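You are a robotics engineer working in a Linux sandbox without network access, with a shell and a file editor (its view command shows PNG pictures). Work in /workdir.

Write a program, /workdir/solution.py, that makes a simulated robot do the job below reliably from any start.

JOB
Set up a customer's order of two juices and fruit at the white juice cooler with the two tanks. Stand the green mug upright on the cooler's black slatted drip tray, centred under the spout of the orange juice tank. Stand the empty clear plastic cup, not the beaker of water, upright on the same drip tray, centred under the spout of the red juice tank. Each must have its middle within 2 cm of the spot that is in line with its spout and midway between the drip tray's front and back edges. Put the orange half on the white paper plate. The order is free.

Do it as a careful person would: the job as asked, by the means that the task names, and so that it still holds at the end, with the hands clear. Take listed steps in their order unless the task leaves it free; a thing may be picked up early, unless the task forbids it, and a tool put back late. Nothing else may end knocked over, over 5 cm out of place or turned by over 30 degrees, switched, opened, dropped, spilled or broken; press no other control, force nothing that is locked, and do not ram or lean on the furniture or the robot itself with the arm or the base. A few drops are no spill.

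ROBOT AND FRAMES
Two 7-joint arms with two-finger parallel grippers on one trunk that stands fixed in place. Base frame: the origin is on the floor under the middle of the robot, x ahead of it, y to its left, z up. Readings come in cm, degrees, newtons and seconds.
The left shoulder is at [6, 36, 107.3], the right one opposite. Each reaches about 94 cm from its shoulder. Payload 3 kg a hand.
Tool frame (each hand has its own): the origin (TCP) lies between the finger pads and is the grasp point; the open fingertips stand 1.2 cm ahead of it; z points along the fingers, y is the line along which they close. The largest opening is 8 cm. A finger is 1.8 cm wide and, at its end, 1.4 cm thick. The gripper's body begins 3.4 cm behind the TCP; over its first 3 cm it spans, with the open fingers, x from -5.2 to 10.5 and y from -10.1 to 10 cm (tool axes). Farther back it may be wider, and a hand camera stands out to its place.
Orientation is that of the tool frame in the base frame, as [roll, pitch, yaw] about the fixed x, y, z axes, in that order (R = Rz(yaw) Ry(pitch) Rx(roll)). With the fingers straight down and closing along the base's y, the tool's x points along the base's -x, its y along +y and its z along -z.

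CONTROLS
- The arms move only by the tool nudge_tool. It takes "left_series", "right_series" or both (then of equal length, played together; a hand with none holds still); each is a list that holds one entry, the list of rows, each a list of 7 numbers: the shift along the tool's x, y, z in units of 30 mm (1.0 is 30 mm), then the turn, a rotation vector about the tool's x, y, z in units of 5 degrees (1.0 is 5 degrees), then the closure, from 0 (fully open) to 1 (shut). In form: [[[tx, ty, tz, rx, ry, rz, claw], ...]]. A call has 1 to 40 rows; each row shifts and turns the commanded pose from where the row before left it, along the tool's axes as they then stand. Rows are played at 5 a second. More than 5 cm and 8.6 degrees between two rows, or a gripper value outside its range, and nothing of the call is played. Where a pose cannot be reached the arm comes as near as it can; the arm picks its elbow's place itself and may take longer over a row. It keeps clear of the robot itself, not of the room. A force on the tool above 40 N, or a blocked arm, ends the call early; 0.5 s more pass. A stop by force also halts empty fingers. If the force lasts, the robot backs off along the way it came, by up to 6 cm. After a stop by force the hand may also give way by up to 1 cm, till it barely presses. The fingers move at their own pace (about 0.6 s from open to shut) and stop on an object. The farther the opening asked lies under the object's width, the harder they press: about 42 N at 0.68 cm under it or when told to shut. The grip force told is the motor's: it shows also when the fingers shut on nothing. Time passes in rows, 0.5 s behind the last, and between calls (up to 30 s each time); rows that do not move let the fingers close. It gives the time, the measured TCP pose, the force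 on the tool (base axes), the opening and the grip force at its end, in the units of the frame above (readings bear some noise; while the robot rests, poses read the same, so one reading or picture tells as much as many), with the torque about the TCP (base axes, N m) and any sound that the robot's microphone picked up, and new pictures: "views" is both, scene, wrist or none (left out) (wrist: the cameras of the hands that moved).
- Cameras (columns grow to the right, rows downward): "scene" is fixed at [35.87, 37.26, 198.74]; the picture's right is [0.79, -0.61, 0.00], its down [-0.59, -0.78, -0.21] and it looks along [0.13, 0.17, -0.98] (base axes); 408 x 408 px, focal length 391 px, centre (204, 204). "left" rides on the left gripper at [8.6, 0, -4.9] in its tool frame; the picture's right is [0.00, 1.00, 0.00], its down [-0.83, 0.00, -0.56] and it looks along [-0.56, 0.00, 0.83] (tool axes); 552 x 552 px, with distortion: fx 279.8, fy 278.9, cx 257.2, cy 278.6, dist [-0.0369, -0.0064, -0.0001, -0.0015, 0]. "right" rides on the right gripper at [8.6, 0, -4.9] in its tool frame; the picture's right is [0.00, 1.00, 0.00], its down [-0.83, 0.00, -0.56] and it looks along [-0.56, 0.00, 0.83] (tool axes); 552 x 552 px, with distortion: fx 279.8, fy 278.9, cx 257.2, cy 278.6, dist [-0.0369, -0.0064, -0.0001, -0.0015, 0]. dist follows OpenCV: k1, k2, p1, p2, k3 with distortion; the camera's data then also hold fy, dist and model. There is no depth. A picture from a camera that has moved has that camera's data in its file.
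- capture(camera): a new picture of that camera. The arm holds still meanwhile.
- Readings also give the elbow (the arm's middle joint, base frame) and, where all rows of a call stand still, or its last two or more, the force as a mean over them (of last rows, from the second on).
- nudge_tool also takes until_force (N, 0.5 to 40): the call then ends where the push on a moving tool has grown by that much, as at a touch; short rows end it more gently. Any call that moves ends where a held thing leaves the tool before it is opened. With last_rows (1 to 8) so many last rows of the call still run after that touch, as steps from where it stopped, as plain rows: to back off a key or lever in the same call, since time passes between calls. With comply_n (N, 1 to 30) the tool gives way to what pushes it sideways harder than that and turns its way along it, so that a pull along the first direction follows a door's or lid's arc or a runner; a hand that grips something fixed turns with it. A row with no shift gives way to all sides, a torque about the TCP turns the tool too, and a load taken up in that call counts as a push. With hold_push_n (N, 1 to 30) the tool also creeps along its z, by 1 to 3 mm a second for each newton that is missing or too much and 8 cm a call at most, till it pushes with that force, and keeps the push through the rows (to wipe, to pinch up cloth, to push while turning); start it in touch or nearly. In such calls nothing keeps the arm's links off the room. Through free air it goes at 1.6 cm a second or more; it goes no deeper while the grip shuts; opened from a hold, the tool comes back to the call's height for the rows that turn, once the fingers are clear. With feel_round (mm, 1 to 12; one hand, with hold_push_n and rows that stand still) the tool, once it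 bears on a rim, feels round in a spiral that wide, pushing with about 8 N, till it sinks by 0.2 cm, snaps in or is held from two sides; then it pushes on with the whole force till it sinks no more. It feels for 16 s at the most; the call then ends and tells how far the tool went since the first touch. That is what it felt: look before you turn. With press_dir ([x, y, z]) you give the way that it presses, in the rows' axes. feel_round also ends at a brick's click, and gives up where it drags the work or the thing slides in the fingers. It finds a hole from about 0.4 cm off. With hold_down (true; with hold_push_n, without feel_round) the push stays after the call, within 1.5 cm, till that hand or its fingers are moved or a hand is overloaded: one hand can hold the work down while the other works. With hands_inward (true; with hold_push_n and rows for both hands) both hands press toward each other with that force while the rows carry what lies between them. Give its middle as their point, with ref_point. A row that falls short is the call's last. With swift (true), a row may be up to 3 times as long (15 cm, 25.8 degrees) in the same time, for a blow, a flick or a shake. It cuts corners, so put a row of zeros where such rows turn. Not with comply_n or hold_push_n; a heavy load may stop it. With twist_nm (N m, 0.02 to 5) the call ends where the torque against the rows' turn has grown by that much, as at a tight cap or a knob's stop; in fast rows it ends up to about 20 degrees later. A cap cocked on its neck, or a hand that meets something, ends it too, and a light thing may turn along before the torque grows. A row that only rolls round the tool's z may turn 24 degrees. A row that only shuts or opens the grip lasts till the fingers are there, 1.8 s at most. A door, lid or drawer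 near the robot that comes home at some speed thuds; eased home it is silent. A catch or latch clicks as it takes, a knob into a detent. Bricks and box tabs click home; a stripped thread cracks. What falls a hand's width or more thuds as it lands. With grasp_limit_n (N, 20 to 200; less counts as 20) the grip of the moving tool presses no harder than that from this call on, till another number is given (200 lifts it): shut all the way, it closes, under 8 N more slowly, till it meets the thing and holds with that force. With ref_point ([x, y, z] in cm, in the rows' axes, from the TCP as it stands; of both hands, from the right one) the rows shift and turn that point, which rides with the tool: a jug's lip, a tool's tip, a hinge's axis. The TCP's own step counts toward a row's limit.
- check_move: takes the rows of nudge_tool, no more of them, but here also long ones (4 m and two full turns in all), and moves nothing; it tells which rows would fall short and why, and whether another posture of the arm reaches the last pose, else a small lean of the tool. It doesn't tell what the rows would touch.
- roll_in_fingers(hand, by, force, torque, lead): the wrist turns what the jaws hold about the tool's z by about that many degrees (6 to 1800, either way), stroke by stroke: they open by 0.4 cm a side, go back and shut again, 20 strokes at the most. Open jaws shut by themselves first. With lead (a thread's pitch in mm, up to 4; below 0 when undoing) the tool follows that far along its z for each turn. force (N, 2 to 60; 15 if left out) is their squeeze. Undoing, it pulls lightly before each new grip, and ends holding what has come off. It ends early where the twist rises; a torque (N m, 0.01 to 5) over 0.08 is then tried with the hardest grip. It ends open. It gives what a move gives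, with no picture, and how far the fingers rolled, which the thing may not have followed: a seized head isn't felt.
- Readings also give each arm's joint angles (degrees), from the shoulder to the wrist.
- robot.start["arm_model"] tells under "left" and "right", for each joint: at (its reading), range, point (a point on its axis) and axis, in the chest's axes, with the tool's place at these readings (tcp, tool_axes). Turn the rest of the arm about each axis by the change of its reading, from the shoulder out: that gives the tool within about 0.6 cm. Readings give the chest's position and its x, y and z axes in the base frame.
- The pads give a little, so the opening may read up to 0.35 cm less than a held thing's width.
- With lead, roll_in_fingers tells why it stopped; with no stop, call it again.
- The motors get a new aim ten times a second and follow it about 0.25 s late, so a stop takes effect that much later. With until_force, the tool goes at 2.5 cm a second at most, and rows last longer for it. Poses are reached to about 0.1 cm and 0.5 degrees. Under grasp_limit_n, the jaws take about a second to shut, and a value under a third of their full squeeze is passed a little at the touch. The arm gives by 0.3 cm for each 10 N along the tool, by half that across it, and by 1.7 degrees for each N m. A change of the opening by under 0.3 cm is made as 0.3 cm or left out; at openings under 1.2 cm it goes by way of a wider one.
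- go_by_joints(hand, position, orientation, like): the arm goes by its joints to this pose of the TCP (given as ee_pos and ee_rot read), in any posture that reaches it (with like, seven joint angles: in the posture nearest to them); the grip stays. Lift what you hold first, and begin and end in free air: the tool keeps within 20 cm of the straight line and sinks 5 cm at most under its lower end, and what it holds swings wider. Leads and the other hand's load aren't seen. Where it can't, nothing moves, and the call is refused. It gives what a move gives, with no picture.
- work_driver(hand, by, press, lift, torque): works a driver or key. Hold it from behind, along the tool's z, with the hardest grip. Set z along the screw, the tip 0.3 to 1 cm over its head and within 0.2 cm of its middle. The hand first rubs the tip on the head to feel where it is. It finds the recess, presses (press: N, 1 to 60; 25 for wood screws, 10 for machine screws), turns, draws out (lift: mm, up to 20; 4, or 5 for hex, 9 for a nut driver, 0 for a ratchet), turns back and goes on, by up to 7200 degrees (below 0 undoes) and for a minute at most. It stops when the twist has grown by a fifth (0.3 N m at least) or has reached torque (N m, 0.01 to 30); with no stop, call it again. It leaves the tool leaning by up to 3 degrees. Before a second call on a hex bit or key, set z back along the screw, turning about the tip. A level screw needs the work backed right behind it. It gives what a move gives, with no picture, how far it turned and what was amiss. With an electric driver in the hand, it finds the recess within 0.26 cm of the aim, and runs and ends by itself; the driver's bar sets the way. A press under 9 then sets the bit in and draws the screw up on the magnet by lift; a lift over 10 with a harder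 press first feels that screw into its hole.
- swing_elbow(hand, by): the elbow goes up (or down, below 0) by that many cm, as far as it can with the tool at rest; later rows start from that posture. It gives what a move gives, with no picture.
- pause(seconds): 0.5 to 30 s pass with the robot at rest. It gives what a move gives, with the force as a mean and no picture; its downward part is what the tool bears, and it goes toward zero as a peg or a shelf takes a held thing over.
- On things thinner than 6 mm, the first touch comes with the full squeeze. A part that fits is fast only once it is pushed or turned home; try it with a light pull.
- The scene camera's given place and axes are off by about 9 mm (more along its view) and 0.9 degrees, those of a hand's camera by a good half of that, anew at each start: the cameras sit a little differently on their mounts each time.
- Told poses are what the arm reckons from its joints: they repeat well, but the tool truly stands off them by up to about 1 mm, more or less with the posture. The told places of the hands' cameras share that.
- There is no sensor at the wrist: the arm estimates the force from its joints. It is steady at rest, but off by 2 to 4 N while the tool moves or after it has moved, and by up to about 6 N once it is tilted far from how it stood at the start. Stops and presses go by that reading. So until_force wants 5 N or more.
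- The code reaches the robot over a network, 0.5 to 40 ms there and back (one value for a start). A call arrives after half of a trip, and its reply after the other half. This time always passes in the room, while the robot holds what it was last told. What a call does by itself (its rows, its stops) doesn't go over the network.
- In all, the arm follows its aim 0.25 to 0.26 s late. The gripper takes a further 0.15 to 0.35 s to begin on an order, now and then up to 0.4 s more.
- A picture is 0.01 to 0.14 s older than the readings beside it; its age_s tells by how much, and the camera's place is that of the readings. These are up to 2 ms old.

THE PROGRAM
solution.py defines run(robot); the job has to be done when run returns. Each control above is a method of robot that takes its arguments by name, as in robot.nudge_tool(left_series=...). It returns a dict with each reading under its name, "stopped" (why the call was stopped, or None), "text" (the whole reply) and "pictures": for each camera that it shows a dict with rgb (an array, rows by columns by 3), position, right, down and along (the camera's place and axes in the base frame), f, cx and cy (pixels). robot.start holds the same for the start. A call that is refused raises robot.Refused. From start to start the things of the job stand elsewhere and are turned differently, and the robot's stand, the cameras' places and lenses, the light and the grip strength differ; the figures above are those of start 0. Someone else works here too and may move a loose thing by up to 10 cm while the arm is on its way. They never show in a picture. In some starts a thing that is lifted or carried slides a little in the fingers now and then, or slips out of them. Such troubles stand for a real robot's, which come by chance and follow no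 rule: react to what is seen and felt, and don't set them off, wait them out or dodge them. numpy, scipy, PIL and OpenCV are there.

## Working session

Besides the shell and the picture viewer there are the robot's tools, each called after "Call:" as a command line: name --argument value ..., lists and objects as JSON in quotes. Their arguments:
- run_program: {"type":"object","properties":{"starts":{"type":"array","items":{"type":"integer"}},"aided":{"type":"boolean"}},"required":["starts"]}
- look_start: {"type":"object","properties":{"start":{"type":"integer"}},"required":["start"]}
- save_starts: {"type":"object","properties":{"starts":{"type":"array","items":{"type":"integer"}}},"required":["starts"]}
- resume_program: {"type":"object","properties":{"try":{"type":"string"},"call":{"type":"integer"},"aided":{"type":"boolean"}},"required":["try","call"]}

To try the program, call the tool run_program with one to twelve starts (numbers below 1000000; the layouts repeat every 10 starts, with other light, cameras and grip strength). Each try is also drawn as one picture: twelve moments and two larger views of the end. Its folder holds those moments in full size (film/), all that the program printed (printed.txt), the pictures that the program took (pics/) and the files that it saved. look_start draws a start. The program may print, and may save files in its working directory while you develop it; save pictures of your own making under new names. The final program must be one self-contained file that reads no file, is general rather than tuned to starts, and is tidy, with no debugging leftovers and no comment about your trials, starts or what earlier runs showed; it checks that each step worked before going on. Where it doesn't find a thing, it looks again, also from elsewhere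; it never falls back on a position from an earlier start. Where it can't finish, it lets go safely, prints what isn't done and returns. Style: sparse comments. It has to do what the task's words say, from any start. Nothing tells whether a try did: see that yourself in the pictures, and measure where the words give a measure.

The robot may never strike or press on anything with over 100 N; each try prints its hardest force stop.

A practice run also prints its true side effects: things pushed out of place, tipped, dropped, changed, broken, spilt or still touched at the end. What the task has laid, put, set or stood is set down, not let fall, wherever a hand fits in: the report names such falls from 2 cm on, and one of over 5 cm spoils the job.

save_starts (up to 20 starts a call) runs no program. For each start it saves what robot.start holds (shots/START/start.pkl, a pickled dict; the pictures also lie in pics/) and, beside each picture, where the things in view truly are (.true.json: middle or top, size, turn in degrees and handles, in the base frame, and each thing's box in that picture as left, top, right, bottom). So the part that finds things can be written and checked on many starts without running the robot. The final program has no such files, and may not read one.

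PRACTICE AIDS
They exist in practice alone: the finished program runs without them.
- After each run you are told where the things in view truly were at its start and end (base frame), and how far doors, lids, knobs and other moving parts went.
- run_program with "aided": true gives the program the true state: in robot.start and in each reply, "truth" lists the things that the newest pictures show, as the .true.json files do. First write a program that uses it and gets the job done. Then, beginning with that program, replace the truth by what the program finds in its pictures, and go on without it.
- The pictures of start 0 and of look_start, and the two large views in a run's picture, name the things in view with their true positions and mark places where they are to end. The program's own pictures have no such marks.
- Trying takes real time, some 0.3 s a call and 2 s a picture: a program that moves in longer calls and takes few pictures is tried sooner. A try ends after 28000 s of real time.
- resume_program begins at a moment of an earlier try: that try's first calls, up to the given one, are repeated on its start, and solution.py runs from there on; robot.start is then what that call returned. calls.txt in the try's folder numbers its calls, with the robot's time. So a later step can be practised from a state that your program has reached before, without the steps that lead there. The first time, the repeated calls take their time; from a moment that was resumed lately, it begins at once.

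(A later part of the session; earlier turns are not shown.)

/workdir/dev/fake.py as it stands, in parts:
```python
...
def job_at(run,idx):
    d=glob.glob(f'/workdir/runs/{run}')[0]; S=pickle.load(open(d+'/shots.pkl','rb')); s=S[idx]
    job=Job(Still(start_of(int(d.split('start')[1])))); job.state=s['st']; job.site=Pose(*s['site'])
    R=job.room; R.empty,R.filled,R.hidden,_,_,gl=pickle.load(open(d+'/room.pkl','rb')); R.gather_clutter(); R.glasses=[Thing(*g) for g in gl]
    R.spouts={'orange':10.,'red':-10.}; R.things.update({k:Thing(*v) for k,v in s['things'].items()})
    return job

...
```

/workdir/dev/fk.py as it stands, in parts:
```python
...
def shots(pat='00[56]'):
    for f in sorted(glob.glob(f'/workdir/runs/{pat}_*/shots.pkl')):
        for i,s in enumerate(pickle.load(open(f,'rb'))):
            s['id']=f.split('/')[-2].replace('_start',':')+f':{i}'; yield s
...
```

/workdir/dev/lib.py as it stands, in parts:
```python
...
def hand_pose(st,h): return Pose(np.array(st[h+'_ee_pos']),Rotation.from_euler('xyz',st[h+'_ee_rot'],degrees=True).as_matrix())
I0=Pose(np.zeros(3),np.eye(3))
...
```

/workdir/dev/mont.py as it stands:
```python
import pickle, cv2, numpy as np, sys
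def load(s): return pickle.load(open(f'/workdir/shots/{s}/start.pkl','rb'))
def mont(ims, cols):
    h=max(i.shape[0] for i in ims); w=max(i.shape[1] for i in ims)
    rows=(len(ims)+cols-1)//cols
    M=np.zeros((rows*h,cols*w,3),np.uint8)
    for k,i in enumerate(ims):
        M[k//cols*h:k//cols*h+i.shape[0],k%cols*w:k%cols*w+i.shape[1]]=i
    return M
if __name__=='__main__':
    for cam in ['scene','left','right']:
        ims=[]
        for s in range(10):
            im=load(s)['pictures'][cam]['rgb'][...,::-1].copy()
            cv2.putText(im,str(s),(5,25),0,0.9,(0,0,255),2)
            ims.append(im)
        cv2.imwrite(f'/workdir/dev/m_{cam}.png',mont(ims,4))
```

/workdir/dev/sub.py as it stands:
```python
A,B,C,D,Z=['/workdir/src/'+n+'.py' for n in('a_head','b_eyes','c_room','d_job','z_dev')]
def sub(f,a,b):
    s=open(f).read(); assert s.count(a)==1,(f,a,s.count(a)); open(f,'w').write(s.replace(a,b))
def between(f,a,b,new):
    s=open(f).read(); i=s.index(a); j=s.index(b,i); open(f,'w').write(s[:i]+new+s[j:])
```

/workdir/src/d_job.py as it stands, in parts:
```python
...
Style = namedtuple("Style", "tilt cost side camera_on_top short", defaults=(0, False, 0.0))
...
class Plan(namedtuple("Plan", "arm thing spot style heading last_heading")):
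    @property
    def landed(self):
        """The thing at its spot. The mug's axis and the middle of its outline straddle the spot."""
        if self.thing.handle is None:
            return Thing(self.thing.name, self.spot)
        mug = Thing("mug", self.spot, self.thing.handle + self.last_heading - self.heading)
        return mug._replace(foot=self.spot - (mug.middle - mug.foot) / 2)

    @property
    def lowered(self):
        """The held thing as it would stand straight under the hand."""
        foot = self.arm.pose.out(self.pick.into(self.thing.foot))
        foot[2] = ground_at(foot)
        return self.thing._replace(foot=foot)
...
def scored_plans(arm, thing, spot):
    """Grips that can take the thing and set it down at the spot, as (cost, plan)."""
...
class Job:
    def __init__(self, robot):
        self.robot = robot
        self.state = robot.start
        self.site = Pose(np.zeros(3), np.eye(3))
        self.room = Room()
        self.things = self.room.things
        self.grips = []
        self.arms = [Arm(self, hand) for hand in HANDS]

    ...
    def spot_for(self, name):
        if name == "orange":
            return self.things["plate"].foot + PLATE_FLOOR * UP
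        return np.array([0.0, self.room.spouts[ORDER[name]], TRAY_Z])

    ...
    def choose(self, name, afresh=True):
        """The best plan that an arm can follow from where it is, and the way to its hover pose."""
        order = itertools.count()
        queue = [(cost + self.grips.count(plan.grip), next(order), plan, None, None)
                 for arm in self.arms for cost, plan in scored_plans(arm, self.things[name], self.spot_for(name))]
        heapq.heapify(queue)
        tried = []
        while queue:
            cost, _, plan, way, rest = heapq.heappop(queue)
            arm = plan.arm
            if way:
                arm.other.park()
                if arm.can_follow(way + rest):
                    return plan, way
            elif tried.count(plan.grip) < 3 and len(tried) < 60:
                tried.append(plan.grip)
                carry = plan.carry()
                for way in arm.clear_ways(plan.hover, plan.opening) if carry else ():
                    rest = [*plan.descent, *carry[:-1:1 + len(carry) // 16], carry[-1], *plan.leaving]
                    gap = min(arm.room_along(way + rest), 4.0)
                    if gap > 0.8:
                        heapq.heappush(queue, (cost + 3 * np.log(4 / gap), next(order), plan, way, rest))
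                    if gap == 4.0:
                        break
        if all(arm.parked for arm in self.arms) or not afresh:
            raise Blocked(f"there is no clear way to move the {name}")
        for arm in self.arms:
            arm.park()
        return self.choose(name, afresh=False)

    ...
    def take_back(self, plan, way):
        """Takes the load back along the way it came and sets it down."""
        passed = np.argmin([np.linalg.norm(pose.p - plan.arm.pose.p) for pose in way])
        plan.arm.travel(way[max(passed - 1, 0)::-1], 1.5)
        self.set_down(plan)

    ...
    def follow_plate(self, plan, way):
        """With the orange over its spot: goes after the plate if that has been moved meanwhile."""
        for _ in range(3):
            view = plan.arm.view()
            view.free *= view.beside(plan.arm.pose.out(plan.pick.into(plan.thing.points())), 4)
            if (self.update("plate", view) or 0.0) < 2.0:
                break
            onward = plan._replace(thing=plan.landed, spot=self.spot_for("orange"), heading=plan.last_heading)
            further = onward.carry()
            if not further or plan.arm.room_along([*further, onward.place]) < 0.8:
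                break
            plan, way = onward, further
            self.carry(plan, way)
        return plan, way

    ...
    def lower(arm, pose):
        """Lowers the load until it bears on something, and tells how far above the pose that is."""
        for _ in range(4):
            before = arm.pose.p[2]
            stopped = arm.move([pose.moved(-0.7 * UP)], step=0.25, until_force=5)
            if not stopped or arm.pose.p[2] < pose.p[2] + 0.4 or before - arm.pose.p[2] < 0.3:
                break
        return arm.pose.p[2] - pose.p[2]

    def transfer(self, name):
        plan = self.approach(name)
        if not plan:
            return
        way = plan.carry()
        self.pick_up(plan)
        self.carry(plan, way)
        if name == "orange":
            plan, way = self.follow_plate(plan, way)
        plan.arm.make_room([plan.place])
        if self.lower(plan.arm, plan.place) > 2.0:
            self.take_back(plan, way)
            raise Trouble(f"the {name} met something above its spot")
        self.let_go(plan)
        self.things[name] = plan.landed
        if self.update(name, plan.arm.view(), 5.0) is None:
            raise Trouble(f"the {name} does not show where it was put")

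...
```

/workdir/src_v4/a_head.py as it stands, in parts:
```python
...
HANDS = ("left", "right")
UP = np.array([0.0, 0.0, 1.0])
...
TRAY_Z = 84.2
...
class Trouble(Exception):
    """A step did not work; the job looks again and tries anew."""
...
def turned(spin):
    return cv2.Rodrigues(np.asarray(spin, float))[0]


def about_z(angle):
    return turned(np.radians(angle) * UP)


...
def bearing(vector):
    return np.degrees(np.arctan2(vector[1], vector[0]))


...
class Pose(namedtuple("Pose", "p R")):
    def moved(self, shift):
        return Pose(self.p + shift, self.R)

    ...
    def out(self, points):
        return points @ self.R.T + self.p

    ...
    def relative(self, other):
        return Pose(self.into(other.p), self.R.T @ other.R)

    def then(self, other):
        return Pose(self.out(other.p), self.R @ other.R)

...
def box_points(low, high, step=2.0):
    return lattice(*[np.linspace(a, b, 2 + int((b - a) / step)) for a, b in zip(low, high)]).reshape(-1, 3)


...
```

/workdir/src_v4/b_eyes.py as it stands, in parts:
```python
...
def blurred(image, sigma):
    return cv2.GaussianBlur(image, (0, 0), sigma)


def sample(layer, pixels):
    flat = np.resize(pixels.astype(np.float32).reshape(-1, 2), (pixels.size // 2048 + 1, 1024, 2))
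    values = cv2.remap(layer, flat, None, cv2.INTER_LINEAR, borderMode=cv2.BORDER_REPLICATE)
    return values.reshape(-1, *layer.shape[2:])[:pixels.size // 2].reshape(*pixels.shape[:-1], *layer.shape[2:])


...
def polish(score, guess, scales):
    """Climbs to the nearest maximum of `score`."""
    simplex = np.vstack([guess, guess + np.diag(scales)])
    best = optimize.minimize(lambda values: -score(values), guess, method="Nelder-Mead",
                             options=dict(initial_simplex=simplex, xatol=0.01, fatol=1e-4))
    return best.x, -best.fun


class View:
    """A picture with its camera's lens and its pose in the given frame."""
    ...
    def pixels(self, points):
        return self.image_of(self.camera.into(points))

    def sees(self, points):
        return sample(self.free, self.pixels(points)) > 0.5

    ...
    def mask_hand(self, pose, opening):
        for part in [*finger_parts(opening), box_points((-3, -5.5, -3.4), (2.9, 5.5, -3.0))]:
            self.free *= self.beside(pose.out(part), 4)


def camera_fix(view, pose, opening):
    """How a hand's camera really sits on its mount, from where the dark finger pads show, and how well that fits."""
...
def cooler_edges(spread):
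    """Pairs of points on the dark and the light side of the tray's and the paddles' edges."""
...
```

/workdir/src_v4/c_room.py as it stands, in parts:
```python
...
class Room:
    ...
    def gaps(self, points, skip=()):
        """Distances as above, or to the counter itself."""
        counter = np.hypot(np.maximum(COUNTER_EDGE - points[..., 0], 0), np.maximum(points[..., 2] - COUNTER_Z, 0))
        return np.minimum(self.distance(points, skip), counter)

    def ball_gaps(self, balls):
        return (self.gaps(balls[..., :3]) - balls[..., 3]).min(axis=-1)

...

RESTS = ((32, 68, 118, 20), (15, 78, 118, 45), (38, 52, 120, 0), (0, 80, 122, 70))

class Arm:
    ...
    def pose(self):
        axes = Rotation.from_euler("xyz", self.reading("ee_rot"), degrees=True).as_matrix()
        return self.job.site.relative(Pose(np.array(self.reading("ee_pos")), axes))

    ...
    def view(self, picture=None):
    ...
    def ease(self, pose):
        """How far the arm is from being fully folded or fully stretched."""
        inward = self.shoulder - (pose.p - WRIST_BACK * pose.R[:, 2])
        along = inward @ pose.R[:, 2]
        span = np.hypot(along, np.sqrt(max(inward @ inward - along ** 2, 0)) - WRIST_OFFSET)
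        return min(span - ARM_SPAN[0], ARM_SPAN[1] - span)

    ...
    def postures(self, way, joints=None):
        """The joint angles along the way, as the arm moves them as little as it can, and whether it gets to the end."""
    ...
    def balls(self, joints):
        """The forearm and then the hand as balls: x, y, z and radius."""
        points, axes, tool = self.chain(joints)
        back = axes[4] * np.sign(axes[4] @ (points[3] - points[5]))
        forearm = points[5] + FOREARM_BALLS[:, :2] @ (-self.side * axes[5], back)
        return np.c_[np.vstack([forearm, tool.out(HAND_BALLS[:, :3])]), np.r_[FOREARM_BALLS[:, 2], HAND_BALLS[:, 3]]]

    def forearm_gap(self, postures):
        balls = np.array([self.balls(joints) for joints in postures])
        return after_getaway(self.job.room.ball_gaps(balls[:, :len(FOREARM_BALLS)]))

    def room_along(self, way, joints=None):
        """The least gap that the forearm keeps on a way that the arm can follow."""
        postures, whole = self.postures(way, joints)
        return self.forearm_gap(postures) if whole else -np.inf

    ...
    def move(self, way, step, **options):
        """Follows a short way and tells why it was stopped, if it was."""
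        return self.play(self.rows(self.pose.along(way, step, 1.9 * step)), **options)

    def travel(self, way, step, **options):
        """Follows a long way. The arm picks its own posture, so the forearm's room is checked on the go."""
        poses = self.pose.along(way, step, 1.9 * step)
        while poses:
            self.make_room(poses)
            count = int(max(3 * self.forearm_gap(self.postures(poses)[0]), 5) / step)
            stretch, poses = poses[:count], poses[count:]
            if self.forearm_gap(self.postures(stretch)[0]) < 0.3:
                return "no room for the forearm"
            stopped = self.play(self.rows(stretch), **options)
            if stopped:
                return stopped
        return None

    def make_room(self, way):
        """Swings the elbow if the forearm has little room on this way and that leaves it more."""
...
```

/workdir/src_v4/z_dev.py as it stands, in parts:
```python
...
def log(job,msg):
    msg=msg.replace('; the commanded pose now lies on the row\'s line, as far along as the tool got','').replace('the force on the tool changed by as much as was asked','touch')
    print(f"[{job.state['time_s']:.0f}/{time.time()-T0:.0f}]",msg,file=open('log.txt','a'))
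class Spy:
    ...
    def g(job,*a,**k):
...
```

```bash
cd /workdir; grep -v "  check " runs/019_start127/log.txt | sed -n '14,135p' | cut -c1-190; grep "  check " runs/019_start127/log.txt | cut -c1-200 | awk '{$1="";print}' | sed 's/[0-9.]\+/N/g' | sort | uniq -c | sort -rn | head -5
```

```text
[18/53]       right 9 rows -> [-14.   13.9 118. ] w 8.0 F [1.2, 1.8, -0.9]  
[21/59]       right 9 rows -> [-14.  -19.7 118.1] w 8.0 F [1.0, 2.2, -1.1]  
[24/62]       right 4 rows -> [-13.8 -30.8 118. ] w 8.0 F [0.0, 2.6, -0.9]  
[25/67]       UNWIND right [4.4, -39.3, -42.0, 128.4, -25.5, 83.4, -7.6] -> [-47.2, -26.7, -3.0, 129.6, -1.4, 77.2, -29.7] 
[27/71]       left 7 rows -> [ -3.3  83.4 117.1] w 8.0 F [-2.2, 1.9, 3.0]  
[29/75]       left 5 rows -> [  5.   68.1 116.7] w 8.0 F [-0.6, 3.7, 0.4]  
[31/76]   look((14, 68, 80.00), 0, (0, 15, 30), 45) -> view6
[31/80]       left 4 rows -> [ 20.2  66.4 116.6] w 8.0 F [-1.3, 2.3, 2.3]  
[32/81]   look((28, 62, 80.00), -30, (0, 15, 30), 45) -> view7
[32/113] survey((view7, view7, view7)) -> None plate [10.9 79.  80. ] None; orange [26.5 61.4 80. ] None; mug [-4.7 45.4 80. ] -90.0; cup [-0.7 25.4 80. ] None glasses [43. 70.] [31. 83.] [ 
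[32/169]       left 10 rows -> [ -5.   94.  117.7] w 8.0 F [-0.5, 2.5, 2.7]  
[57/173]       left 4 rows -> [-14.8 105.  118. ] w 8.0 F [-0.8, 1.7, 1.7]  
[59/173]     choose(cup) -> (<right cup [-0.7 25.4 80. ] h None (30, -1, False) -15.0->-15.0>, (P[ -8.7  -4.1 108.5], P[-3.5 22.7 99. ]))
[59/176]       right 3 rows -> [-13.9 -30.9 118. ] w 3.62 F [-0.1, 0.9, -0.6]  
[60/182]       right 11 rows -> [ -6.7   6.  104.9] w 3.62 F [1.5, 0.1, -1.2]  
[63/186]       right 5 rows -> [-3.5 22.7 99.1] w 3.62 F [-0.6, 0.6, -1.4]  
[65/187]     update(cup, view8) -> 0.23 now [-0.61 25.6  80.  ] h None miss 35.87
[65/196]       right 7 rows -> [-1.4 22.4 92.5] w 3.62 F [0.6, -1.3, -2.2]  
[68/200]       right 2 rows -> [-3.4 23.  99. ] w 3.62 F [0.5, 0.6, -1.3]  
[69/206]     choose(cup) -> (<right cup [-0.6 25.6 80. ] h None (30, -1, False) -45.0->-15.0>, (P[-3.9 23.8 99. ], P[-4.4 24.7 99. ]))
[69/209]       right 3 rows -> [-3.4 23.  99. ] w 3.62 F [0.3, 0.9, -1.0]  
[72/212]       right 4 rows -> [-4.3 24.6 99. ] w 3.62 F [0.4, -0.3, -1.7]  
[74/214]     update(cup, view10) -> 7.78 now [ 7.17 25.75 80.  ] h None miss 36.72
[74/262]     choose(cup) -> (<right cup [ 7.2 25.8 80. ] h None (38, 1, False) -60.0->0.0>, (P[-4.3 24.6 99. ], P[ 2.3 26.9 99. ], P[ 9.  29.1 99. ], P[ 9.  29.1 99. ]))
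[74/265]       right 3 rows -> [-4.3 24.6 99. ] w 3.62 F [0.4, 0.6, -2.3]  
[90/269]       right 6 rows -> [ 9.  29.1 99. ] w 3.62 F [2.2, -1.2, -1.5]  
[91/271]     update(cup, view11) -> 0.23 now [ 6.94 25.73 80.  ] h None miss 36.66
[91/283]       right 7 rows -> [ 9.8 27.3 92.5] w 3.62 F [1.5, 0.6, -2.3]  
[96/288]       right 2 rows -> [ 8.7 29.2 99. ] w 3.62 F [3.5, -1.1, -2.5]  
[97/370]     choose(cup) -> (<right cup [ 6.9 25.7 80. ] h None (30, -1, False) -45.0->-15.0>, (P[-14.   29.2  99. ], P[-14.  27.  99.], P[-14.   24.8  99. ], P[ 3.2 24.8 99. ]))
[97/373]       right 3 rows -> [ 8.8 29.2 99. ] w 3.62 F [2.8, -1.1, -2.2]  
[121/378]       right 7 rows -> [-14.  28.  99.] w 3.62 F [2.1, 0.5, -1.7]  
[123/384]       right 7 rows -> [-0.2 24.7 99. ] w 3.62 F [0.6, 0.5, -2.0]  
[125/386]       right 1 rows -> [ 3.2 24.8 99. ] w 3.62 F [0.6, 1.2, -1.6]  
[126/388]     update(cup, view13) -> 0.16 now [ 7.1  25.71 80.  ] h None miss 36.66
[126/398]       right 7 rows -> [ 4.7 23.4 92.5] w 3.62 F [0.7, 1.5, -0.7]  
[130/399]   approach(cup) -> <right cup [ 7.1 25.7 80. ] h None (30, -1, False) -45.0->-15.0>
[130/408]       right 10 rows -> [ 4.8 23.4 88. ] w 3.62 F [0.3, 0.7, -0.4]  
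[133/412]       right 3 rows -> [ 4.8 23.4 88. ] w 0.5 F [0.2, 0.6, -0.3]  
[134/412]   pick_up(<right cup [ 7.1 25.7 80. ] h None (30, -1, False) -45.0->-15.0>) -> None
[134/417]       right 4 rows -> [ 4.8 23.4 91.4] w 0.5 F [1.4, 0.2, -1.4]  
[136/437]       right 11 rows -> [-5.  24.7 91.3] w 0.5 F [1.8, 0.5, -1.4]  
[143/442]       right 5 rows -> [-4.8 18.6 95.6] w 0.5 F [1.6, 1.6, -1.5]  
[144/449]       right 5 rows -> [-4.6 10.9 95.6] w 0.5 F [-0.5, 1.8, -2.1]  
[146/454]       right 5 rows -> [-4.4  3.5 95.6] w 0.5 F [0.9, 1.7, 0.4]  
[147/460]       right 5 rows -> [-4.2 -4.1 95.6] w 0.5 F [1.8, 1.2, -0.4]  
[149/465]       right 5 rows -> [ -3.9 -11.6  95.5] w 0.5 F [2.6, 2.7, -2.3]  
[150/468]       right 1 rows -> [ -4.  -13.2  95.7] w 0.5 F [1.5, 0.1, -2.2]  
[151/474]       right 2 rows -> [ -0.9 -13.2  95.6] w 0.5 F [0.5, 1.0, -2.5]  
[153/474]       POSTURE off 1 gap 0.7 q [-23. -15.  13. 162.  70.   6. -61.] pred [-24. -15.  14. 162.  70.   6. -61.] True
[153/474]   carry(<right cup [ 7.1 25.7 80. ] h None (30, -1, False) -45.0->-15.0>, [39]) -> None
[153/484]       right 17 rows -> [ -2.2 -13.   94.1] w 0.5 F [2.4, 0.4, -1.3] stopped in row 8 (right hand): the arm was blocked (forearm on something outside); the commanded pose is now the
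[156/484]       POSTURE off 17 gap 0.4 q [-19. -13.  10. 162.  82.   4. -73.] pred [-18.  -6.  10. 156.  99.   2. -90.] True
[156/488]       right 12 rows -> [ -1.9 -13.   93.6] w 0.5 F [1.9, 0.8, -0.9] stopped in row 5 (right hand): the arm was blocked; the commanded pose is now the measured one 
[157/488]       POSTURE off 15 gap -0.5 q [-19. -12.  10. 161.  86.   3. -77.] pred [-19.  -5.  10. 155. 101.   2. -92.] True
[157/493]       right 10 rows -> [ -3.1 -12.6  93.3] w 0.5 F [0.7, 0.6, -1.5] stopped in row 3 (right hand): the arm was blocked (forearm on something outside); the commanded pose is now the
[159/493]       POSTURE off 12 gap 0.5 q [-18. -13.  10. 162.  89.   3. -80.] pred [-19.  -5.  10. 155. 101.   2. -92.] True
[159/493]   lower -> 1.13
[159/498]       right 3 rows -> [ -3.1 -12.6  93.4] w 3.58 F [0.4, 0.8, -1.1]  
[161/498]       POSTURE off 0 gap 0.5 q [-18. -13.  10. 162.  89.   3. -80.] pred [-18. -13.  10. 162.  89.   3. -80.] True
[161/503]       right 5 rows -> [ -3.1 -12.7  97.8] w 3.58 F [0.6, 0.1, -2.6]  
[162/503]   let_go(<right cup [ 7.1 25.7 80. ] h None (30, -1, False) -45.0->-15.0>) -> None
[162/504]   update(cup, view15, 5.00) -> 2.19 now [-2.12 -9.48 84.2 ] h None miss 2.19
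[162/504] transfer(cup) -> None
[162/515]     choose(cup) -> (<right cup [-2.1 -9.5 84.2] h None (38, 1, False) 45.0->45.0>, (P[-14.  -12.7 112. ], P[-14. -12. 112.], P[-14.  -11.4 112. ], P[ -8.7 -11.4  99.7]))
[162/518]       right 3 rows -> [ -3.  -12.7  97.8] w 3.58 F [1.3, 0.5, -2.4]  
[166/525]       right 9 rows -> [-14.1 -12.  112. ] w 3.58 F [0.9, 0.4, -1.8]  
[169/530]       right 8 rows -> [ -8.7 -11.3  99.7] w 3.58 F [-1.0, 1.8, -1.2]  
[171/532]     update(cup, view16) -> 0.55 now [ -2.02 -10.02  84.2 ] h None miss 2.02
[171/541]       right 7 rows -> [-4.3 -7.6 96.7] w 3.58 F [0.6, -1.2, 0.2]  
[174/543]   approach(cup) -> <right cup [ -2.  -10.   84.2] h None (38, 1, False) 45.0->45.0>
[174/549]       right 9 rows -> [-4.3 -7.7 92.2] w 3.58 F [0.6, 1.7, 0.5]  
[177/553]       right 3 rows -> [-4.3 -7.7 92.2] w 0.46 F [0.5, 1.5, 0.6]  
[179/553]   pick_up(<right cup [ -2.  -10.   84.2] h None (38, 1, False) 45.0->45.0>) -> None
[179/557]       right 3 rows -> [-4.4 -7.8 94.6] w 0.46 F [-0.4, 1.9, -2.1]  
[180/561]       right 2 rows -> [-2.3 -7.5 94.5] w 0.46 F [-0.7, 1.5, -2.3]  
[181/561]   carry(<right cup [ -2.  -10.   84.2] h None (38, 1, False) 45.0->45.0>, (P[-4.4 -7.7 94.6], P[-3.3 -7.7 94.6], P[-2.3 -7.7 94.6])) -> None
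[181/565]       SWING right -2.6 [12.4, -21.9, -31.1, 164.7, 60.1, 23.2, -119.4] -> [30.6, -30.9, -53.3, 167.7, 35.7, 14.2, -102.6] dz -2.3 
[182/575]       right 13 rows -> [-2.4 -7.7 92.2] w 0.46 F [-1.6, 1.7, -1.8] stopped in row 12 (right hand): touch 
[185/575]   lower -> -0.03
[185/578]       right 3 rows -> [-2.3 -7.7 92.2] w 3.57 F [-1.4, 1.9, -1.7]  
[187/581]       right 5 rows -> [-2.4 -7.7 96.7] w 3.57 F [1.0, 1.8, -1.4]  
[188/581]   let_go(<right cup [ -2.  -10.   84.2] h None (38, 1, False) 45.0->45.0>) -> None
[188/583]   update(cup, view18, 5.00) -> 0.09 now [ 7.00e-02 -9.95e+00  8.42e+01] h None miss 0.09
[188/583] transfer(cup) -> None
[188/593]       right 6 rows -> [-17.   -7.7 112.7] w 3.57 F [0.1, 0.2, -2.0]  
[193/597]       right 6 rows -> [-22.  -16.9 118.1] w 3.57 F [0.3, 2.6, -1.7]  
[194/601]       right 6 rows -> [-22.  -31.  117.9] w 3.57 F [0.3, 0.7, -0.6]  
[196/605]       right 3 rows -> [-14.  -30.8 118. ] w 3.57 F [1.5, 0.4, -1.4]  
[198/606]     choose(mug) -> (<left mug [-4.7 45.4 80. ] h -90.0 (30, 1, False) 15.0->30.0>, (P[-11.2  76.6 108.5], P[-7.5 48.3 98.9]))
[198/611]       left 3 rows -> [-14.9 105.  118.1] w 3.62 F [-1.6, 1.6, 2.7]  
[201/619]       left 16 rows -> [-7.5 48.3 98.8] w 3.62 F [-3.3, 3.0, 2.6]  
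[205/620]     update(mug, view19) -> 0.24 now [-4.5  45.27 80.  ] h -90.0 miss 35.79
[205/627]       left 7 rows -> [-5.4 48.5 92.4] w 3.62 F [-3.2, 2.1, 2.9]  
[208/629]   approach(mug) -> <left mug [-4.5 45.3 80. ] h -90.0 (30, 1, False) 15.0->30.0>
[208/634]       left 10 rows -> [-5.5 48.7 87.8] w 3.62 F [-2.4, 1.7, 2.0]  
[211/638]       left 3 rows -> [-5.5 48.7 87.9] w 0.61 F [-2.1, 2.2, 2.3]  
[213/638]   pick_up(<left mug [-4.5 45.3 80. ] h -90.0 (30, 1, False) 15.0->30.0>) -> None
[213/642]       left 3 rows -> [-5.5 48.7 90.3] w 0.61 F [-2.0, 1.7, -1.0]  
[214/663]       left 11 rows -> [-3.7 32.8 90.2] w 0.61 F [-2.5, 2.6, -0.1]  
[221/671]       left 11 rows -> [-2.5 19.7 94.5] w 0.61 F [-2.4, 1.8, -0.7]  
[223/682]       left 4 rows -> [-2.1 14.  94.5] w 0.61 F [-1.1, 3.2, -0.6]  
[227/682]       POSTURE off 13 gap 10.9 q [-70. -60. 115.  87.  25.  61.  79.] pred [-67. -69. 106.  86.  38.  65.  72.] True
[227/682]   carry(<left mug [-4.5 45.3 80. ] h -90.0 (30, 1, False) 15.0->30.0>, [25]) -> None
[227/691]       left 13 rows -> [-1.9 14.  92.2] w 0.61 F [-2.9, 2.1, -0.9] stopped in row 12 (left hand): touch 
[230/691]   lower -> 0.08
[230/696]       left 3 rows -> [-1.9 14.  92.2] w 3.62 F [-3.1, 2.2, 1.3]  
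[231/699]       left 5 rows -> [-1.9 13.9 96.7] w 3.62 F [-2.9, 1.6, 0.7]  
[233/699]   let_go(<left mug [-4.5 45.3 80. ] h -90.0 (30, 1, False) 15.0->30.0>) -> None
[233/700]   update(mug, view21, 5.00) -> 0.05 now [-0.23 10.98 84.2 ] h -75.0 miss 0.99
[233/700] transfer(mug) -> None
[233/787]       left 4 rows -> [-10.9  14.   99.6] w 3.62 F [-1.3, 2.1, 1.6]  
[258/787]       POSTURE off 51 gap 15.9 q [-93. -28. 161.  94. -22.  66. 110.] pred [-57. -52. 110.  94.  20.  65.  84.] True
[258/792]       UNWIND left [-93.2, -28.0, 160.9, 94.3, -22.4, 65.8, 109.7] -> [-71.0, -22.6, 143.9, 109.5, -5.6, 62.7, 85.6] 
[260/795]       UNWIND left [-71.0, -22.6, 143.9, 109.5, -5.6, 62.7, 85.6] -> [-55.3, -15.9, 134.4, 124.2, 7.9, 60.7, 63.3] 
[261/797]       UNWIND left [-55.3, -15.9, 134.4, 124.2, 7.9, 60.7, 63.3] -> [-38.9, -9.0, 123.9, 139.1, 21.5, 58.1, 41.5] 
[262/800]       UNWIND left [-38.9, -9.0, 123.9, 139.1, 21.5, 58.1, 41.5] -> [-44.7, -12.7, 84.5, 135.8, 11.5, 64.3, 19.7] 
[264/804]       UNWIND left [-44.7, -12.7, 84.5, 135.8, 11.5, 64.3, 19.7] -> [-43.9, -19.9, 38.8, 132.8, 5.0, 70.8, -4.8] 
[266/810]       UNWIND left [-43.9, -19.9, 38.8, 132.8, 5.0, 70.8, -4.8] -> [-47.2, -26.7, -3.0, 129.5, -1.4, 77.4, -29.7] 
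[269/816]       choose(orange) -> (<left orange [26.5 61.4 80. ] h None (0, 0, False) 22.5->22.5>, (P[  5.8  83.2 106.2], P[26.5 61.4 94.4]))
[269/816]     choose(orange) -> (<left orange [26.5 61.4 80. ] h None (0, 0, False) 22.5->22.5>, (P[  5.8  83.2 106.2], P[26.5 61.4 94.4]))
[269/821]       left 3 rows -> [-15.  105.1 118. ] w 8.0 F [-0.2, 2.2, 1.5]  
     59  check left_ N rows: left hand would fall short: row N (row N: the arm would meet the other arm; short by N cm and N degrees; another posture of the arm reaches the la
      3  check right N rows: right hand would fall short: row N (row N: joint N at its end (N is at the shoulder); short by N cm and N degrees; another posture of the arm re
      3  check left_ N rows: left hand would fall short: row N, N (row N: the arm would meet the other arm; short by N cm and N degrees; another posture of the arm reaches the
```

```bash
cd /workdir/dev; cat t23.py; ls; sed -n 1,80p fake.py 2>/dev/null
```

```text
from fake import *
import io,contextlib
for seed in range(int(sys.argv[1]),int(sys.argv[2]),int(sys.argv[3]) if len(sys.argv)>3 else 1):
    t=time.time(); sim=Sim(seed%10,np.random.default_rng(seed),10 if seed>=10 else 0); job=sim.job; sim.drift=float(sys.argv[4]) if len(sys.argv)>4 else 0; plans=[]
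    pu=job.pick_up
    def pick(plan): plans.append(f"{plan.arm.hand[0]}{plan.thing.name[0]}{plan.style.tilt}/{plan.style.side:+d}{'T'*plan.style.camera_on_top}/{plan.heading:.0f}>{plan.last_heading:.0f}"); pu(plan)
    job.pick_up=pick; out=io.StringIO()
    with contextlib.redirect_stdout(out):
        try: job.work()
        except Trouble as e: print('giving up',e)
        job.finish()
    lines=[l for l in out.getvalue().splitlines() if not l.startswith('Done')]
    print(seed,*plans,f"calls {sim.calls} worst {sim.worst:.1f} rows {sim.rows} unw {sim.unw} {time.time()-t:.0f}s",'' if all(a.parked for a in job.arms) else 'UNPARKED',*sim.notes,*dict.fromkeys(lines),flush=True)
base.py
cams.py
cupD.pkl
fake.py
film.py
fk.py
geo.py
handle.pkl
lastpics.py
lib.py
m_left.png
m_right.png
m_scene.png
mont.py
o1.txt
o2.txt
padcal.py
rnd.py
rooms.pkl
showshots.py
siteerr.py
sub.py
summ.py
t1.py
t10.py
t11.py
t12.py
t13.py
t14.py
t15.py
t16.py
t17.py
t18.py
t19.py
t2.py
t20.py
t21.py
t22.py
t23.py
t24.py
t25.py
t26.py
t27.py
t28.py
t29.py
t3.py
t30.py
t31.py
t32.py
t33.py
t34.py
t35.py
t36.py
t37.py
t38.py
t39.py
t4.py
t40.py
t41.py
t42.py
t5.py
t6.py
t7.py
t8.py
t9.py
tab.py
v.png
v1.png
widths.py
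from lib import *
class Refused(Exception): pass
def start_of(n): return pickle.load(open(f'/workdir/shots/{n%10}/start.pkl','rb'))
class Still:
    Refused=Refused
    def __init__(s,start): s.start=start
    def check_move(s,**k): return {'text':'ok'}
def job_at(run,idx):
    d=glob.glob(f'/workdir/runs/{run}')[0]; S=pickle.load(open(d+'/shots.pkl','rb')); s=S[idx]
    job=Job(Still(start_of(int(d.split('start')[1])))); job.state=s['st']; job.site=Pose(*s['site'])
    R=job.room; R.empty,R.filled,R.hidden,_,_,gl=pickle.load(open(d+'/room.pkl','rb')); R.gather_clutter(); R.glasses=[Thing(*g) for g in gl]
    R.spouts={'orange':10.,'red':-10.}; R.things.update({k:Thing(*v) for k,v in s['things'].items()})
    return job

import lib
class FakeView:
    free=1
    def beside(s,*a): return 1
class Sim:
    Refused=Refused
    def __init__(s,layout,rng,shake=10,verbose=False):
        s.start=start_of(layout); s.state={k:v for k,v in s.start.items() if k not in('pictures',)}; s.rng=rng; s.v=verbose
        e,f,h,th,site,gl=pickle.load(open('/workdir/dev/rooms.pkl','rb'))[layout]
        s.world={k:Thing(*v) for k,v in th.items()}; s.held=None; s.rows=0; s.unw=0; s.worst=9; s.drift=0; s.idle=np.eye(7)[0]; s.notes=[]
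        job=s.job=Job(s); job.state=s.state; job.site=Pose(*site); R=job.room; R.spouts={'orange':10.,'red':-10.}
        s.R=Room(); s.R.empty,s.R.filled,s.R.hidden=e,f,h; s.R.gather_clutter(); s.R.glasses=[Thing(*g) for g in gl]; s.R.things=s.world; s.R.spouts=R.spouts
        s.shake=shake; s.victim=rng.choice(['cup','mug','orange','plate']) if shake else None
        def survey(earlier=()):
            for x,y,hd in SURVEYS[0]:
                if not job.look((x,y,COUNTER_Z),hd,(0,15,30),45): s.notes.append(f'no view {x,y}')
            R.empty,R.filled,R.hidden=e,f,h; R.gather_clutter(); R.glasses=s.R.glasses; R.things.update(s.world)
        job.survey=survey
        job.find_cooler=lambda: job.look((2,0,96),0,(30,20,40),38) or s.notes.append('no front')
        for a in job.arms: a.view=lambda picture=None: FakeView()
        def pp(view,thing,reach,taken):
            if thing.name==s.victim: s.victim=None; s.move_thing(thing.name)
            t=s.world[thing.name]; return t if np.abs(t.foot-thing.foot)[:2].max()<=reach else None
        lib.pinpoint=pp
    def move_thing(s,n):
        for _ in range(200):
            t=s.world[n]; t=t._replace(foot=t.foot+s.rng.uniform(4,s.shake)*toward(s.rng.uniform(0,360)))
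            if t.foot[0]>COUNTER_EDGE+2.5+(4 if n=='plate' else 0) and s.R.distance(t.points()+0.5*UP,[n]).min()>0.8 and t.foot[1]>23 and np.linalg.norm(s.job.site.out(t.foot+1.7*UP)-(6,36,107.3))<95.5: s.world[n]=t; s.notes.append(f'moved {n} {t.foot[:2].round(0)}'); return
    def check_move(s,**k): return {'text':'ok'}
    def put(s,arm,pose,q):
        P=s.job.site.then(pose); h=arm.hand; s.state=dict(s.state)
        s.state.update({h+'_ee_pos':P.p.tolist(),h+'_ee_rot':Rotation.from_matrix(P.R).as_euler('xyz',degrees=True).tolist(),h+'_joint angles':list(q),'stopped':None})
    def go_by_joints(s,hand,position,orientation,like):
        arm=s.job.arms[HANDS.index(hand)]; s.unw+=1
        if not arm.arrived(s.job.site.relative(Pose(np.array(position),Rotation.from_euler('xyz',orientation,degrees=True).as_matrix())),3): s.notes.append('far unwind')
        s.put(arm,s.job.site.relative(Pose(np.array(position),Rotation.from_euler('xyz',orientation,degrees=True).as_matrix())),like); return s.state
    def swing_elbow(s,hand,by):
        arm=s.job.arms[HANDS.index(hand)]; q=min(arm.swings(),key=lambda e:abs(e[0]-by))[1]; s.notes.append(f'swing{hand[0]}{by:.0f}'); s.put(arm,arm.pose,q); return s.state
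    def nudge_tool(s,**k):
        s.calls=getattr(s,'calls',0)+1
        h='left' if 'left_series' in k else 'right'; arm=s.job.arms[HANDS.index(h)]; pose,q=arm.pose,arm.joints
        for r in k[h+'_series'][0]:
            s.rows+=1; nxt=pose.then(Pose(np.array(r[:3])*3,turned(np.radians(np.array(r[3:6])*5))))
            if 'until_force' in k and s.held and nxt.out(s.held[1])[2]<s.floor(nxt.out(s.held[1])): break
            q2=arm.solve(q,nxt,12)
            if q2 is None: s.notes.append('FELL SHORT'); break
            pose,q=nxt,q2
            if s.drift and np.abs(r[:3]).max()>0.4:
                n=np.linalg.svd(arm.leverage(q)[1])[2][-1]; n*=np.sign(n@s.idle); s.idle=n
                q2=arm.solve(np.clip(q+s.drift*n,*arm.model['range'].T),pose)
                if q2 is not None: q=q2
            g=s.R.ball_gaps(arm.balls(q)[:7]); s.worst=min(s.worst,g)
        s.put(arm,pose,q); w=8*(1-r[6])
        if w<0.1 and not s.held:
            n=min(ORDER,key=lambda n:np.linalg.norm(s.world[n].foot-pose.p)); t=s.world[n]
            s.held=(n,pose.into(t.foot),None if t.handle is None else pose.R.T@toward(t.handle))
        if s.held:
            n,o,hd=s.held; s.world[n]=Thing(n,pose.out(o),None if hd is None else bearing(pose.R@hd))
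            if w>0.1:
                f=s.world[n].foot; f[2]=TRAY_Z if f[1]<19 else COUNTER_Z; s.held=None
            else: w=6.1 if n=='orange' else .5
        s.state[h+'_width']=w; return s.state
    def floor(s,p): return (TRAY_Z if p[1]<19 else COUNTER_Z)-0.2
```

```bash
cd /workdir/dev; cat lib.py | head -20; cat > t43.py <<'EOF'
from fake import *
job=job_at('019_start127',13); arm=job.arms[1]; print(arm.model['range'])
cup=job.things['cup']; spot=job.spot_for('cup')
def report(plan):
    carry=plan.carry()
    if not carry: return None
    rest=[*plan.descent,*carry[:-1:1+len(carry)//16],carry[-1],*plan.leaving]
    P,ok=arm.postures([plan.hover]+rest); g=job.room.ball_gaps(np.array([arm.balls(q)[:7] for q in P]))
    return ok,round(g.min(),2),P[g.argmin()].round(0),arm.ease(plan.place).round(1)
for lh in(-30,-15,0,15,30):
    print(lh,report(Plan(arm,cup,spot,Style(30,0,-1),-45.,float(lh))))
print([ (round(c,1),p.arm.hand,p.style[:3:2],p.heading,p.last_heading) for c,p in sorted([x for a in job.arms for x in scored_plans(a,cup,spot)],key=lambda x:x[0])[:30]])
for q in ([-23,-15,13,162,70,6,-61],[-19,-13,10,162,82,4,-73],[-19,-12,10,161,86,3,-77],[-18,-13,10,162,89,3,-80]):
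    b=arm.balls(np.array(q,float))[:7]; print((job.room.gaps(b[:,:3])-b[:,3]).round(1), b[1,:3].round(1), b[0,:3].round(1))
EOF
OMP_NUM_THREADS=1 python3 t43.py; ls ../runs/019_start127/film; grep -n "blocked" ../runs/019_start127/calls.txt | cut -c1-250
```

```text
import pickle,glob,sys,time
for f in ('a_head','b_eyes','c_room','d_job'): exec(compile(open(f'/workdir/src/{f}.py').read(),f,'exec'))
from mont import mont,load
np.set_printoptions(precision=2,suppress=True,linewidth=200)
def runs(pat='00[56]'):
    for f in sorted(glob.glob(f'/workdir/runs/{pat}_*/shots.pkl')):
        yield f.split('/')[-2].replace('_start',':'),pickle.load(open(f,'rb'))
def hand_pose(st,h): return Pose(np.array(st[h+'_ee_pos']),Rotation.from_euler('xyz',st[h+'_ee_rot'],degrees=True).as_matrix())
I0=Pose(np.zeros(3),np.eye(3))
def views(S):
    """calibrated views in the true site frame"""
    fix={}
    for h in HANDS:
        c=[camera_fix(View(s['pic'],I0),hand_pose(s['st'],h),s['st'][h+'_width']) for s in S if s['cam']==h and s['st'][h+'_width']>7.7][:3]
        fix[h]=max(c,key=lambda e:e[1])[0]
    out=[]
    for s in S:
        F=Pose(*s['site']); v=View(s['pic'],F); v.tag=s['tag']; v.s=s; v.cam=s['cam']
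        if s['cam']!='scene':
            v.camera=v.camera.then(fix[s['cam']]); v.hand=F.relative(hand_pose(s['st'],s['cam'])); v.mask_hand(v.hand,s['st'][s['cam']+'_width'])
[[-164.  164.]
 [ -99.   99.]
 [-164.  164.]
 [   6.  174.]
 [-164.  164.]
 [ -33.  179.]
 [-209.  119.]]
-30 (True, np.float64(-4.33), array([-44.,  -5.,  39., 152., 120.,  -6., -94.]), np.float64(4.8))
-15 (True, np.float64(4.13), array([ 15., -15., -29., 167.,  41.,  -4., -40.]), np.float64(6.0))
0 None
15 None
30 None
[(np.float64(-6.2), 'right', (30, 1), np.float64(-60.0), np.float64(0.0)), (np.float64(-6.2), 'right', (38, -1), np.float64(-90.0), np.float64(-30.0)), (np.float64(-6.2), 'right', (30, -1), np.float64(-75.0), np.float64(-15.0)), (np.float64(-6.2), 'right', (30, 1), np.float64(-45.0), np.float64(15.0)), (np.float64(-6.0), 'right', (38, -1), np.float64(-75.0), np.float64(-30.0)), (np.float64(-6.0), 'right', (38, -1), np.float64(-75.0), np.float64(-15.0)), (np.float64(-5.8), 'right', (30, 1), np.float64(-45.0), np.float64(0.0)), (np.float64(-5.8), 'right', (38, 1), np.float64(-45.0), np.float64(15.0)), (np.float64(-5.6), 'right', (38, -1), np.float64(-60.0), np.float64(-30.0)), (np.float64(-5.6), 'right', (38, -1), np.float64(-60.0), np.float64(-15.0)), (np.float64(-5.6), 'right', (30, -1), np.float64(-90.0), np.float64(-30.0)), (np.float64(-5.5), 'right', (38, 1), np.float64(-60.0), np.float64(0.0)), (np.float64(-5.5), 'right', (30, -1), np.float64(-60.0), np.float64(-15.0)), (np.float64(-5.4), 'right', (38, 1), np.float64(-45.0), np.float64(0.0)), (np.float64(-5.4), 'right', (38, -1), np.float64(-90.0), np.float64(-45.0)), (np.float64(-5.2), 'right', (30, -1), np.float64(-75.0), np.float64(-30.0)), (np.float64(-5.2), 'right', (38, -1), np.float64(-75.0), np.float64(-45.0)), (np.float64(-5.2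), 'right', (38, 1), np.float64(-30.0), np.float64(30.0)), (np.float64(-5.1), 'right', (30, 1), np.float64(-60.0), np.float64(-15.0)), (np.float64(-5.1), 'right', (30, -1), np.float64(-90.0), np.float64(-45.0)), (np.float64(-5.1), 'right', (30, 1), np.float64(-30.0), np.float64(15.0)), (np.float64(-5.0), 'right', (30, 1), np.float64(-75.0), np.float64(-15.0)), (np.float64(-4.9), 'right', (38, 1), np.float64(-30.0), np.float64(15.0)), (np.float64(-4.9), 'right', (38, 1), np.float64(-60.0), np.float64(-15.0)), (np.float64(-4.8), 'right', (38, -1), np.float64(-60.0), np.float64(-45.0)), (np.float64(-4.8), 'right', (38, 1), np.float64(-45.0), np.float64(-15.0)), (np.float64(-4.8), 'right', (38, 1), np.float64(-75.0), np.float64(-15.0)), (np.float64(-4.8), 'right', (22, 1), np.float64(-45.0), np.float64(15.0)), (np.float64(-4.8), 'right', (30, -1), np.float64(-75.0), np.float64(-45.0)), (np.float64(-4.7), 'right', (30, 1), np.float64(-45.0), np.float64(-15.0))]
[ 7.   0.7  7.4 13.  19.5 22.7 23.9] [ -6.5  -1.9 115.7] [-12.8  -3.6 112.1]
[ 6.8  0.3  6.8 12.4 18.8 21.8 22.8] [ -6.1  -3.  114.9] [-12.6  -3.2 111.2]
[ 6.2 -0.2  6.3 11.8 18.3 21.3 22.3] [ -5.6  -3.6 115. ] [-12.   -3.3 111.2]
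[ 6.7  0.3  6.8 12.4 18.8 21.8 22.8] [ -6.1  -3.3 115. ] [-12.5  -2.7 111.2]
00_0s.png
01_18s.png
02_54s.png
03_74s.png
04_97s.png
05_125s.png
06_143s.png
07_169s.png
08_201s.png
09_239s.png
10_285s.png
11_328s.png
```

```bash
cd /workdir/dev; python3 - <<'EOF'
from sub import *
sub(C,'''RESTS = (''','''FOREARM_ROOM = 0.8
RESTS = (''')
sub(C,"if self.forearm_gap(self.postures(stretch)[0]) < 0.3:","if self.forearm_gap(self.postures(stretch)[0]) < FOREARM_ROOM:")
sub(D,"                    if gap > 0.8:\n","                    if gap > 1.5 * FOREARM_ROOM:\n")
sub(D,"plan.arm.room_along([*further, onward.place]) < 0.8:","plan.arm.room_along([*further, onward.place]) < 1.5 * FOREARM_ROOM:")
sub(D,'''            stopped = arm.move([pose.moved(-0.7 * UP)], step=0.25, until_force=5)
            if not stopped or arm.pose.p[2] < pose.p[2] + 0.4 or before - arm.pose.p[2] < 0.3:
''','''            stopped = arm.travel([pose.moved(-0.7 * UP)], 0.25, until_force=5)
            if not stopped or "blocked" in stopped or not pose.p[2] + 0.4 < arm.pose.p[2] < before - 0.3:
''')
sub(D,'''        plan.arm.make_room([plan.place])
        if self.lower(plan.arm, plan.place) > 2.0:
            self.take_back(plan, way)
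            raise Trouble(f"the {name} met something above its spot")
''','''        if self.lower(plan.arm, plan.place) > 2.0:
            self.take_back(plan, way)
            raise Trouble(f"the {name} could not be lowered to its spot")
''')
sub(D,'''    @property
    def pick(self):''','''    @property
    def ending(self):
        return self.thing.name, self.arm, self.style.side, self.style.camera_on_top, self.last_heading

    @property
    def pick(self):''')
sub(D,'''        self.grips = []
''','''        self.grips, self.setbacks = [], []
''')
sub(D,'''        queue = [(cost + self.grips.count(plan.grip), next(order), plan, None, None)
''','''        queue = [(cost + self.grips.count(plan.grip) + 3 * self.setbacks.count(plan.ending), next(order), plan, [], [])
''')
sub(D,'''        passed = np.argmin([np.linalg.norm(pose.p - plan.arm.pose.p) for pose in way])
''','''        self.setbacks.append(plan.ending)
        passed = np.argmin([np.linalg.norm(pose.p - plan.arm.pose.p) for pose in way])
''')
EOF
awk 'length>120' ../src/[a-d]_*.py; nproc
cat > t44.py <<'EOF'
from lib import *
from multiprocessing import Pool
T={0:(62.6,45.6,76.7,31.5),1:(61.5,-22,61.5,-42),2:(62.6,45.6,76.7,31.5),3:(71.5,-17,71.5,-37),4:(56.5,-27,56.5,-47),5:(56.5,-17,56.5,-37),6:(56.5,-17,56.5,-37),7:(46.5,-27,46.5,-47),8:(71.5,-12,71.5,-32),9:(66.5,-12,66.5,-32)}
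def one(d):
    s=int(d.split('start')[1]); t=np.array(T[s%10]).reshape(2,2)
    F=Pose(np.r_[t.mean(0),0],about_z(bearing(t[0]-t[1])-90))
    S=pickle.load(open(d+'/shots.pkl','rb')); fix={h:(I0,0.5) for h in HANDS}; out=[]
    for i,x in enumerate(S):
        h=x['cam']
        if h=='scene': continue
        v=View(x['pic'],F); hand=F.relative(hand_pose(x['st'],h)); w=x['st'][h+'_width']
        if w>7.7:
            f=camera_fix(v,hand,w)
            if f[1]>fix[h][1]: fix[h]=f
        v.camera=v.camera.then(fix[h][0]); v.mask_hand(hand,w)
        if (i>=3 and x['tag'].startswith('find_cooler')) or (v.sees(box_points((-5,-18,TRAY_Z),(5,18,TRAY_Z))).mean()>0.4 and abs(v.camera.p[1])<25 and i>3):
            v.rgb=v.rgb.astype(np.uint8); v.free=v.free.astype(np.float16)
            out.append((i,x['tag'],h,dict(rgb=v.rgb,free=v.free,cam=tuple(v.camera),focus=v.focus,centre=v.centre,lens=v.lens)))
    return s,out
with Pool(4) as p: R=p.map(one,sorted(glob.glob('/workdir/runs/01[789]_*')))
pickle.dump(R,open('trayviews.pkl','wb'))
for s,o in R[:6]: print(s,[(i,t,h,v['cam'][0].round(0)) for i,t,h,v in o])
EOF
OMP_NUM_THREADS=1 python3 t44.py
```

```text
2
100 [(3, 'find_cooler ', 'left', array([-28.,   1., 119.])), (10, 'transfer cup', 'left', array([-12., -10.,  97.])), (13, 'transfer mug', 'left', array([-11.,   8.,  98.])), (19, 'confirm ', 'left', array([-27.,   0., 107.]))]
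101 [(3, 'find_cooler ', 'right', array([-29.,   4., 119.])), (10, 'transfer cup', 'right', array([-11.,  -9.,  96.])), (20, 'confirm ', 'left', array([-25.,   7., 107.]))]
102 [(3, 'find_cooler ', 'left', array([-30.,   1., 119.])), (10, 'transfer cup', 'left', array([-11., -10.,  97.])), (13, 'transfer mug', 'left', array([-11.,   9.,  97.])), (19, 'confirm ', 'left', array([-26.,   0., 107.]))]
103 [(3, 'find_cooler ', 'right', array([-28.,   2., 119.])), (10, 'transfer cup', 'right', array([-10.,  -9.,  97.])), (19, 'confirm ', 'left', array([-24.,   7., 106.]))]
104 [(3, 'find_cooler ', 'right', array([-29.,   1., 119.])), (10, 'transfer cup', 'right', array([-10., -10.,  96.])), (13, 'look_for mug', 'left', array([-16.,  25., 107.])), (16, 'transfer mug', 'right', array([-11.,  12.,  97.])), (23, 'confirm ', 'left', array([-25.,   7., 106.])), (24, 'look_for cup', 'right', array([-19., -10., 108.]))]
105 [(3, 'find_cooler ', 'right', array([-28.,   1., 119.])), (10, 'transfer cup', 'right', array([ -9., -10.,  97.])), (20, 'confirm ', 'left', array([-26.,   1., 106.]))]
```

```bash
cd /workdir/dev; cat > t45.py <<'EOF'
from lib import *
R=pickle.load(open('trayviews.pkl','rb'))
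def mk(d):
    v=View.__new__(View); v.rgb=d['rgb'].astype(np.float32); v.shade=np.log(v.rgb.mean(axis=2)+8); v.free=d['free'].astype(np.float32)
    v.camera=Pose(*d['cam']); v.focus,v.centre,v.lens=d['focus'],d['centre'],d['lens']; return v
def fit(view,mode):
    shade=blurred(view.shade,1)
    def pts(v):
        P=Pose(np.array([v[0],v[1],0.]),about_z(v[2])).out(cooler_edges(10. if 'fixed' in mode else v[3]))
        if 'pitch' in mode: P=(P-view.camera.p)@turned(np.radians([v[5]*('roll' in mode),v[4],0])).T+view.camera.p
        return P
    def score(v):
        at=view.pixels(pts(v)); val=sample(shade,at); c=np.tanh((val[1]-val[0])/0.5)
        return c.mean()
    v,f=polish(score,np.r_[0,0,0,10,0,0.],(0.15,0.15,0.7,0.15,0.3,0.3))
    v,f=polish(score,v,(0.15,0.15,0.7,0.15,0.3,0.3))
    e=Pose(np.array([v[0],v[1],0.]),about_z(v[2])).out(np.array([0,10. if 'fixed' in mode else v[3],0]))-(0,10,0)
    return np.r_[e[:2],v[2:5],f]
for tag in('find_cooler','confirm'):
  for mode in('','fixed','pitch','pitch fixed','pitch roll fixed'):
    E=np.array([fit(mk([d for i,t,h,d in o if t.startswith(tag)][-1]),mode) for s,o in R if any(t.startswith(tag) for i,t,h,d in o)])
    print(tag,mode,len(E),'mean',E.mean(0),'sd',E.std(0),'max',np.hypot(*(E[:,:2]-E[:,:2].mean(0)).T).max().round(2))
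EOF
OMP_NUM_THREADS=1 python3 t45.py
```

```text
find_cooler  32 mean [-0.09  0.06 -0.02 10.06  0.15  0.93] sd [0.3  0.16 0.35 0.06 0.33 0.02] max 0.79
find_cooler fixed 32 mean [-0.1  -0.01 -0.06 10.02  0.3   0.93] sd [0.3  0.15 0.36 0.09 0.23 0.02] max 0.85
find_cooler pitch 32 mean [ 0.01  0.09 -0.06 10.08  0.12  0.93] sd [0.17 0.17 0.35 0.05 0.2  0.03] max 0.87
find_cooler pitch fixed 32 mean [-0.05 -0.01 -0.07 10.06  0.07  0.93] sd [0.14 0.15 0.36 0.17 0.2  0.03] max 0.56
find_cooler pitch roll fixed 32 mean [-0.06 -0.18  0.22 10.13  0.11  0.93] sd [0.15 0.17 0.32 0.19 0.2  0.03] max 0.45
confirm  32 mean [-0.09  0.09 -0.12 10.02  0.1   0.86] sd [0.29 0.21 0.47 0.13 0.35 0.05] max 0.67
confirm fixed 32 mean [-0.1   0.07 -0.12  9.99  0.24  0.85] sd [0.27 0.17 0.47 0.09 0.28 0.05] max 0.66
confirm pitch 32 mean [ 0.07  0.12 -0.16 10.06  0.12  0.88] sd [0.24 0.21 0.48 0.12 0.35 0.04] max 0.93
confirm pitch fixed 32 mean [ 0.04  0.06 -0.17  9.99  0.11  0.87] sd [0.21 0.17 0.49 0.22 0.35 0.04] max 0.74
confirm pitch roll fixed 32 mean [-0.01 -0.09  0.24 10.1   0.1   0.88] sd [0.23 0.17 0.4  0.26 0.37 0.04] max 0.68
```

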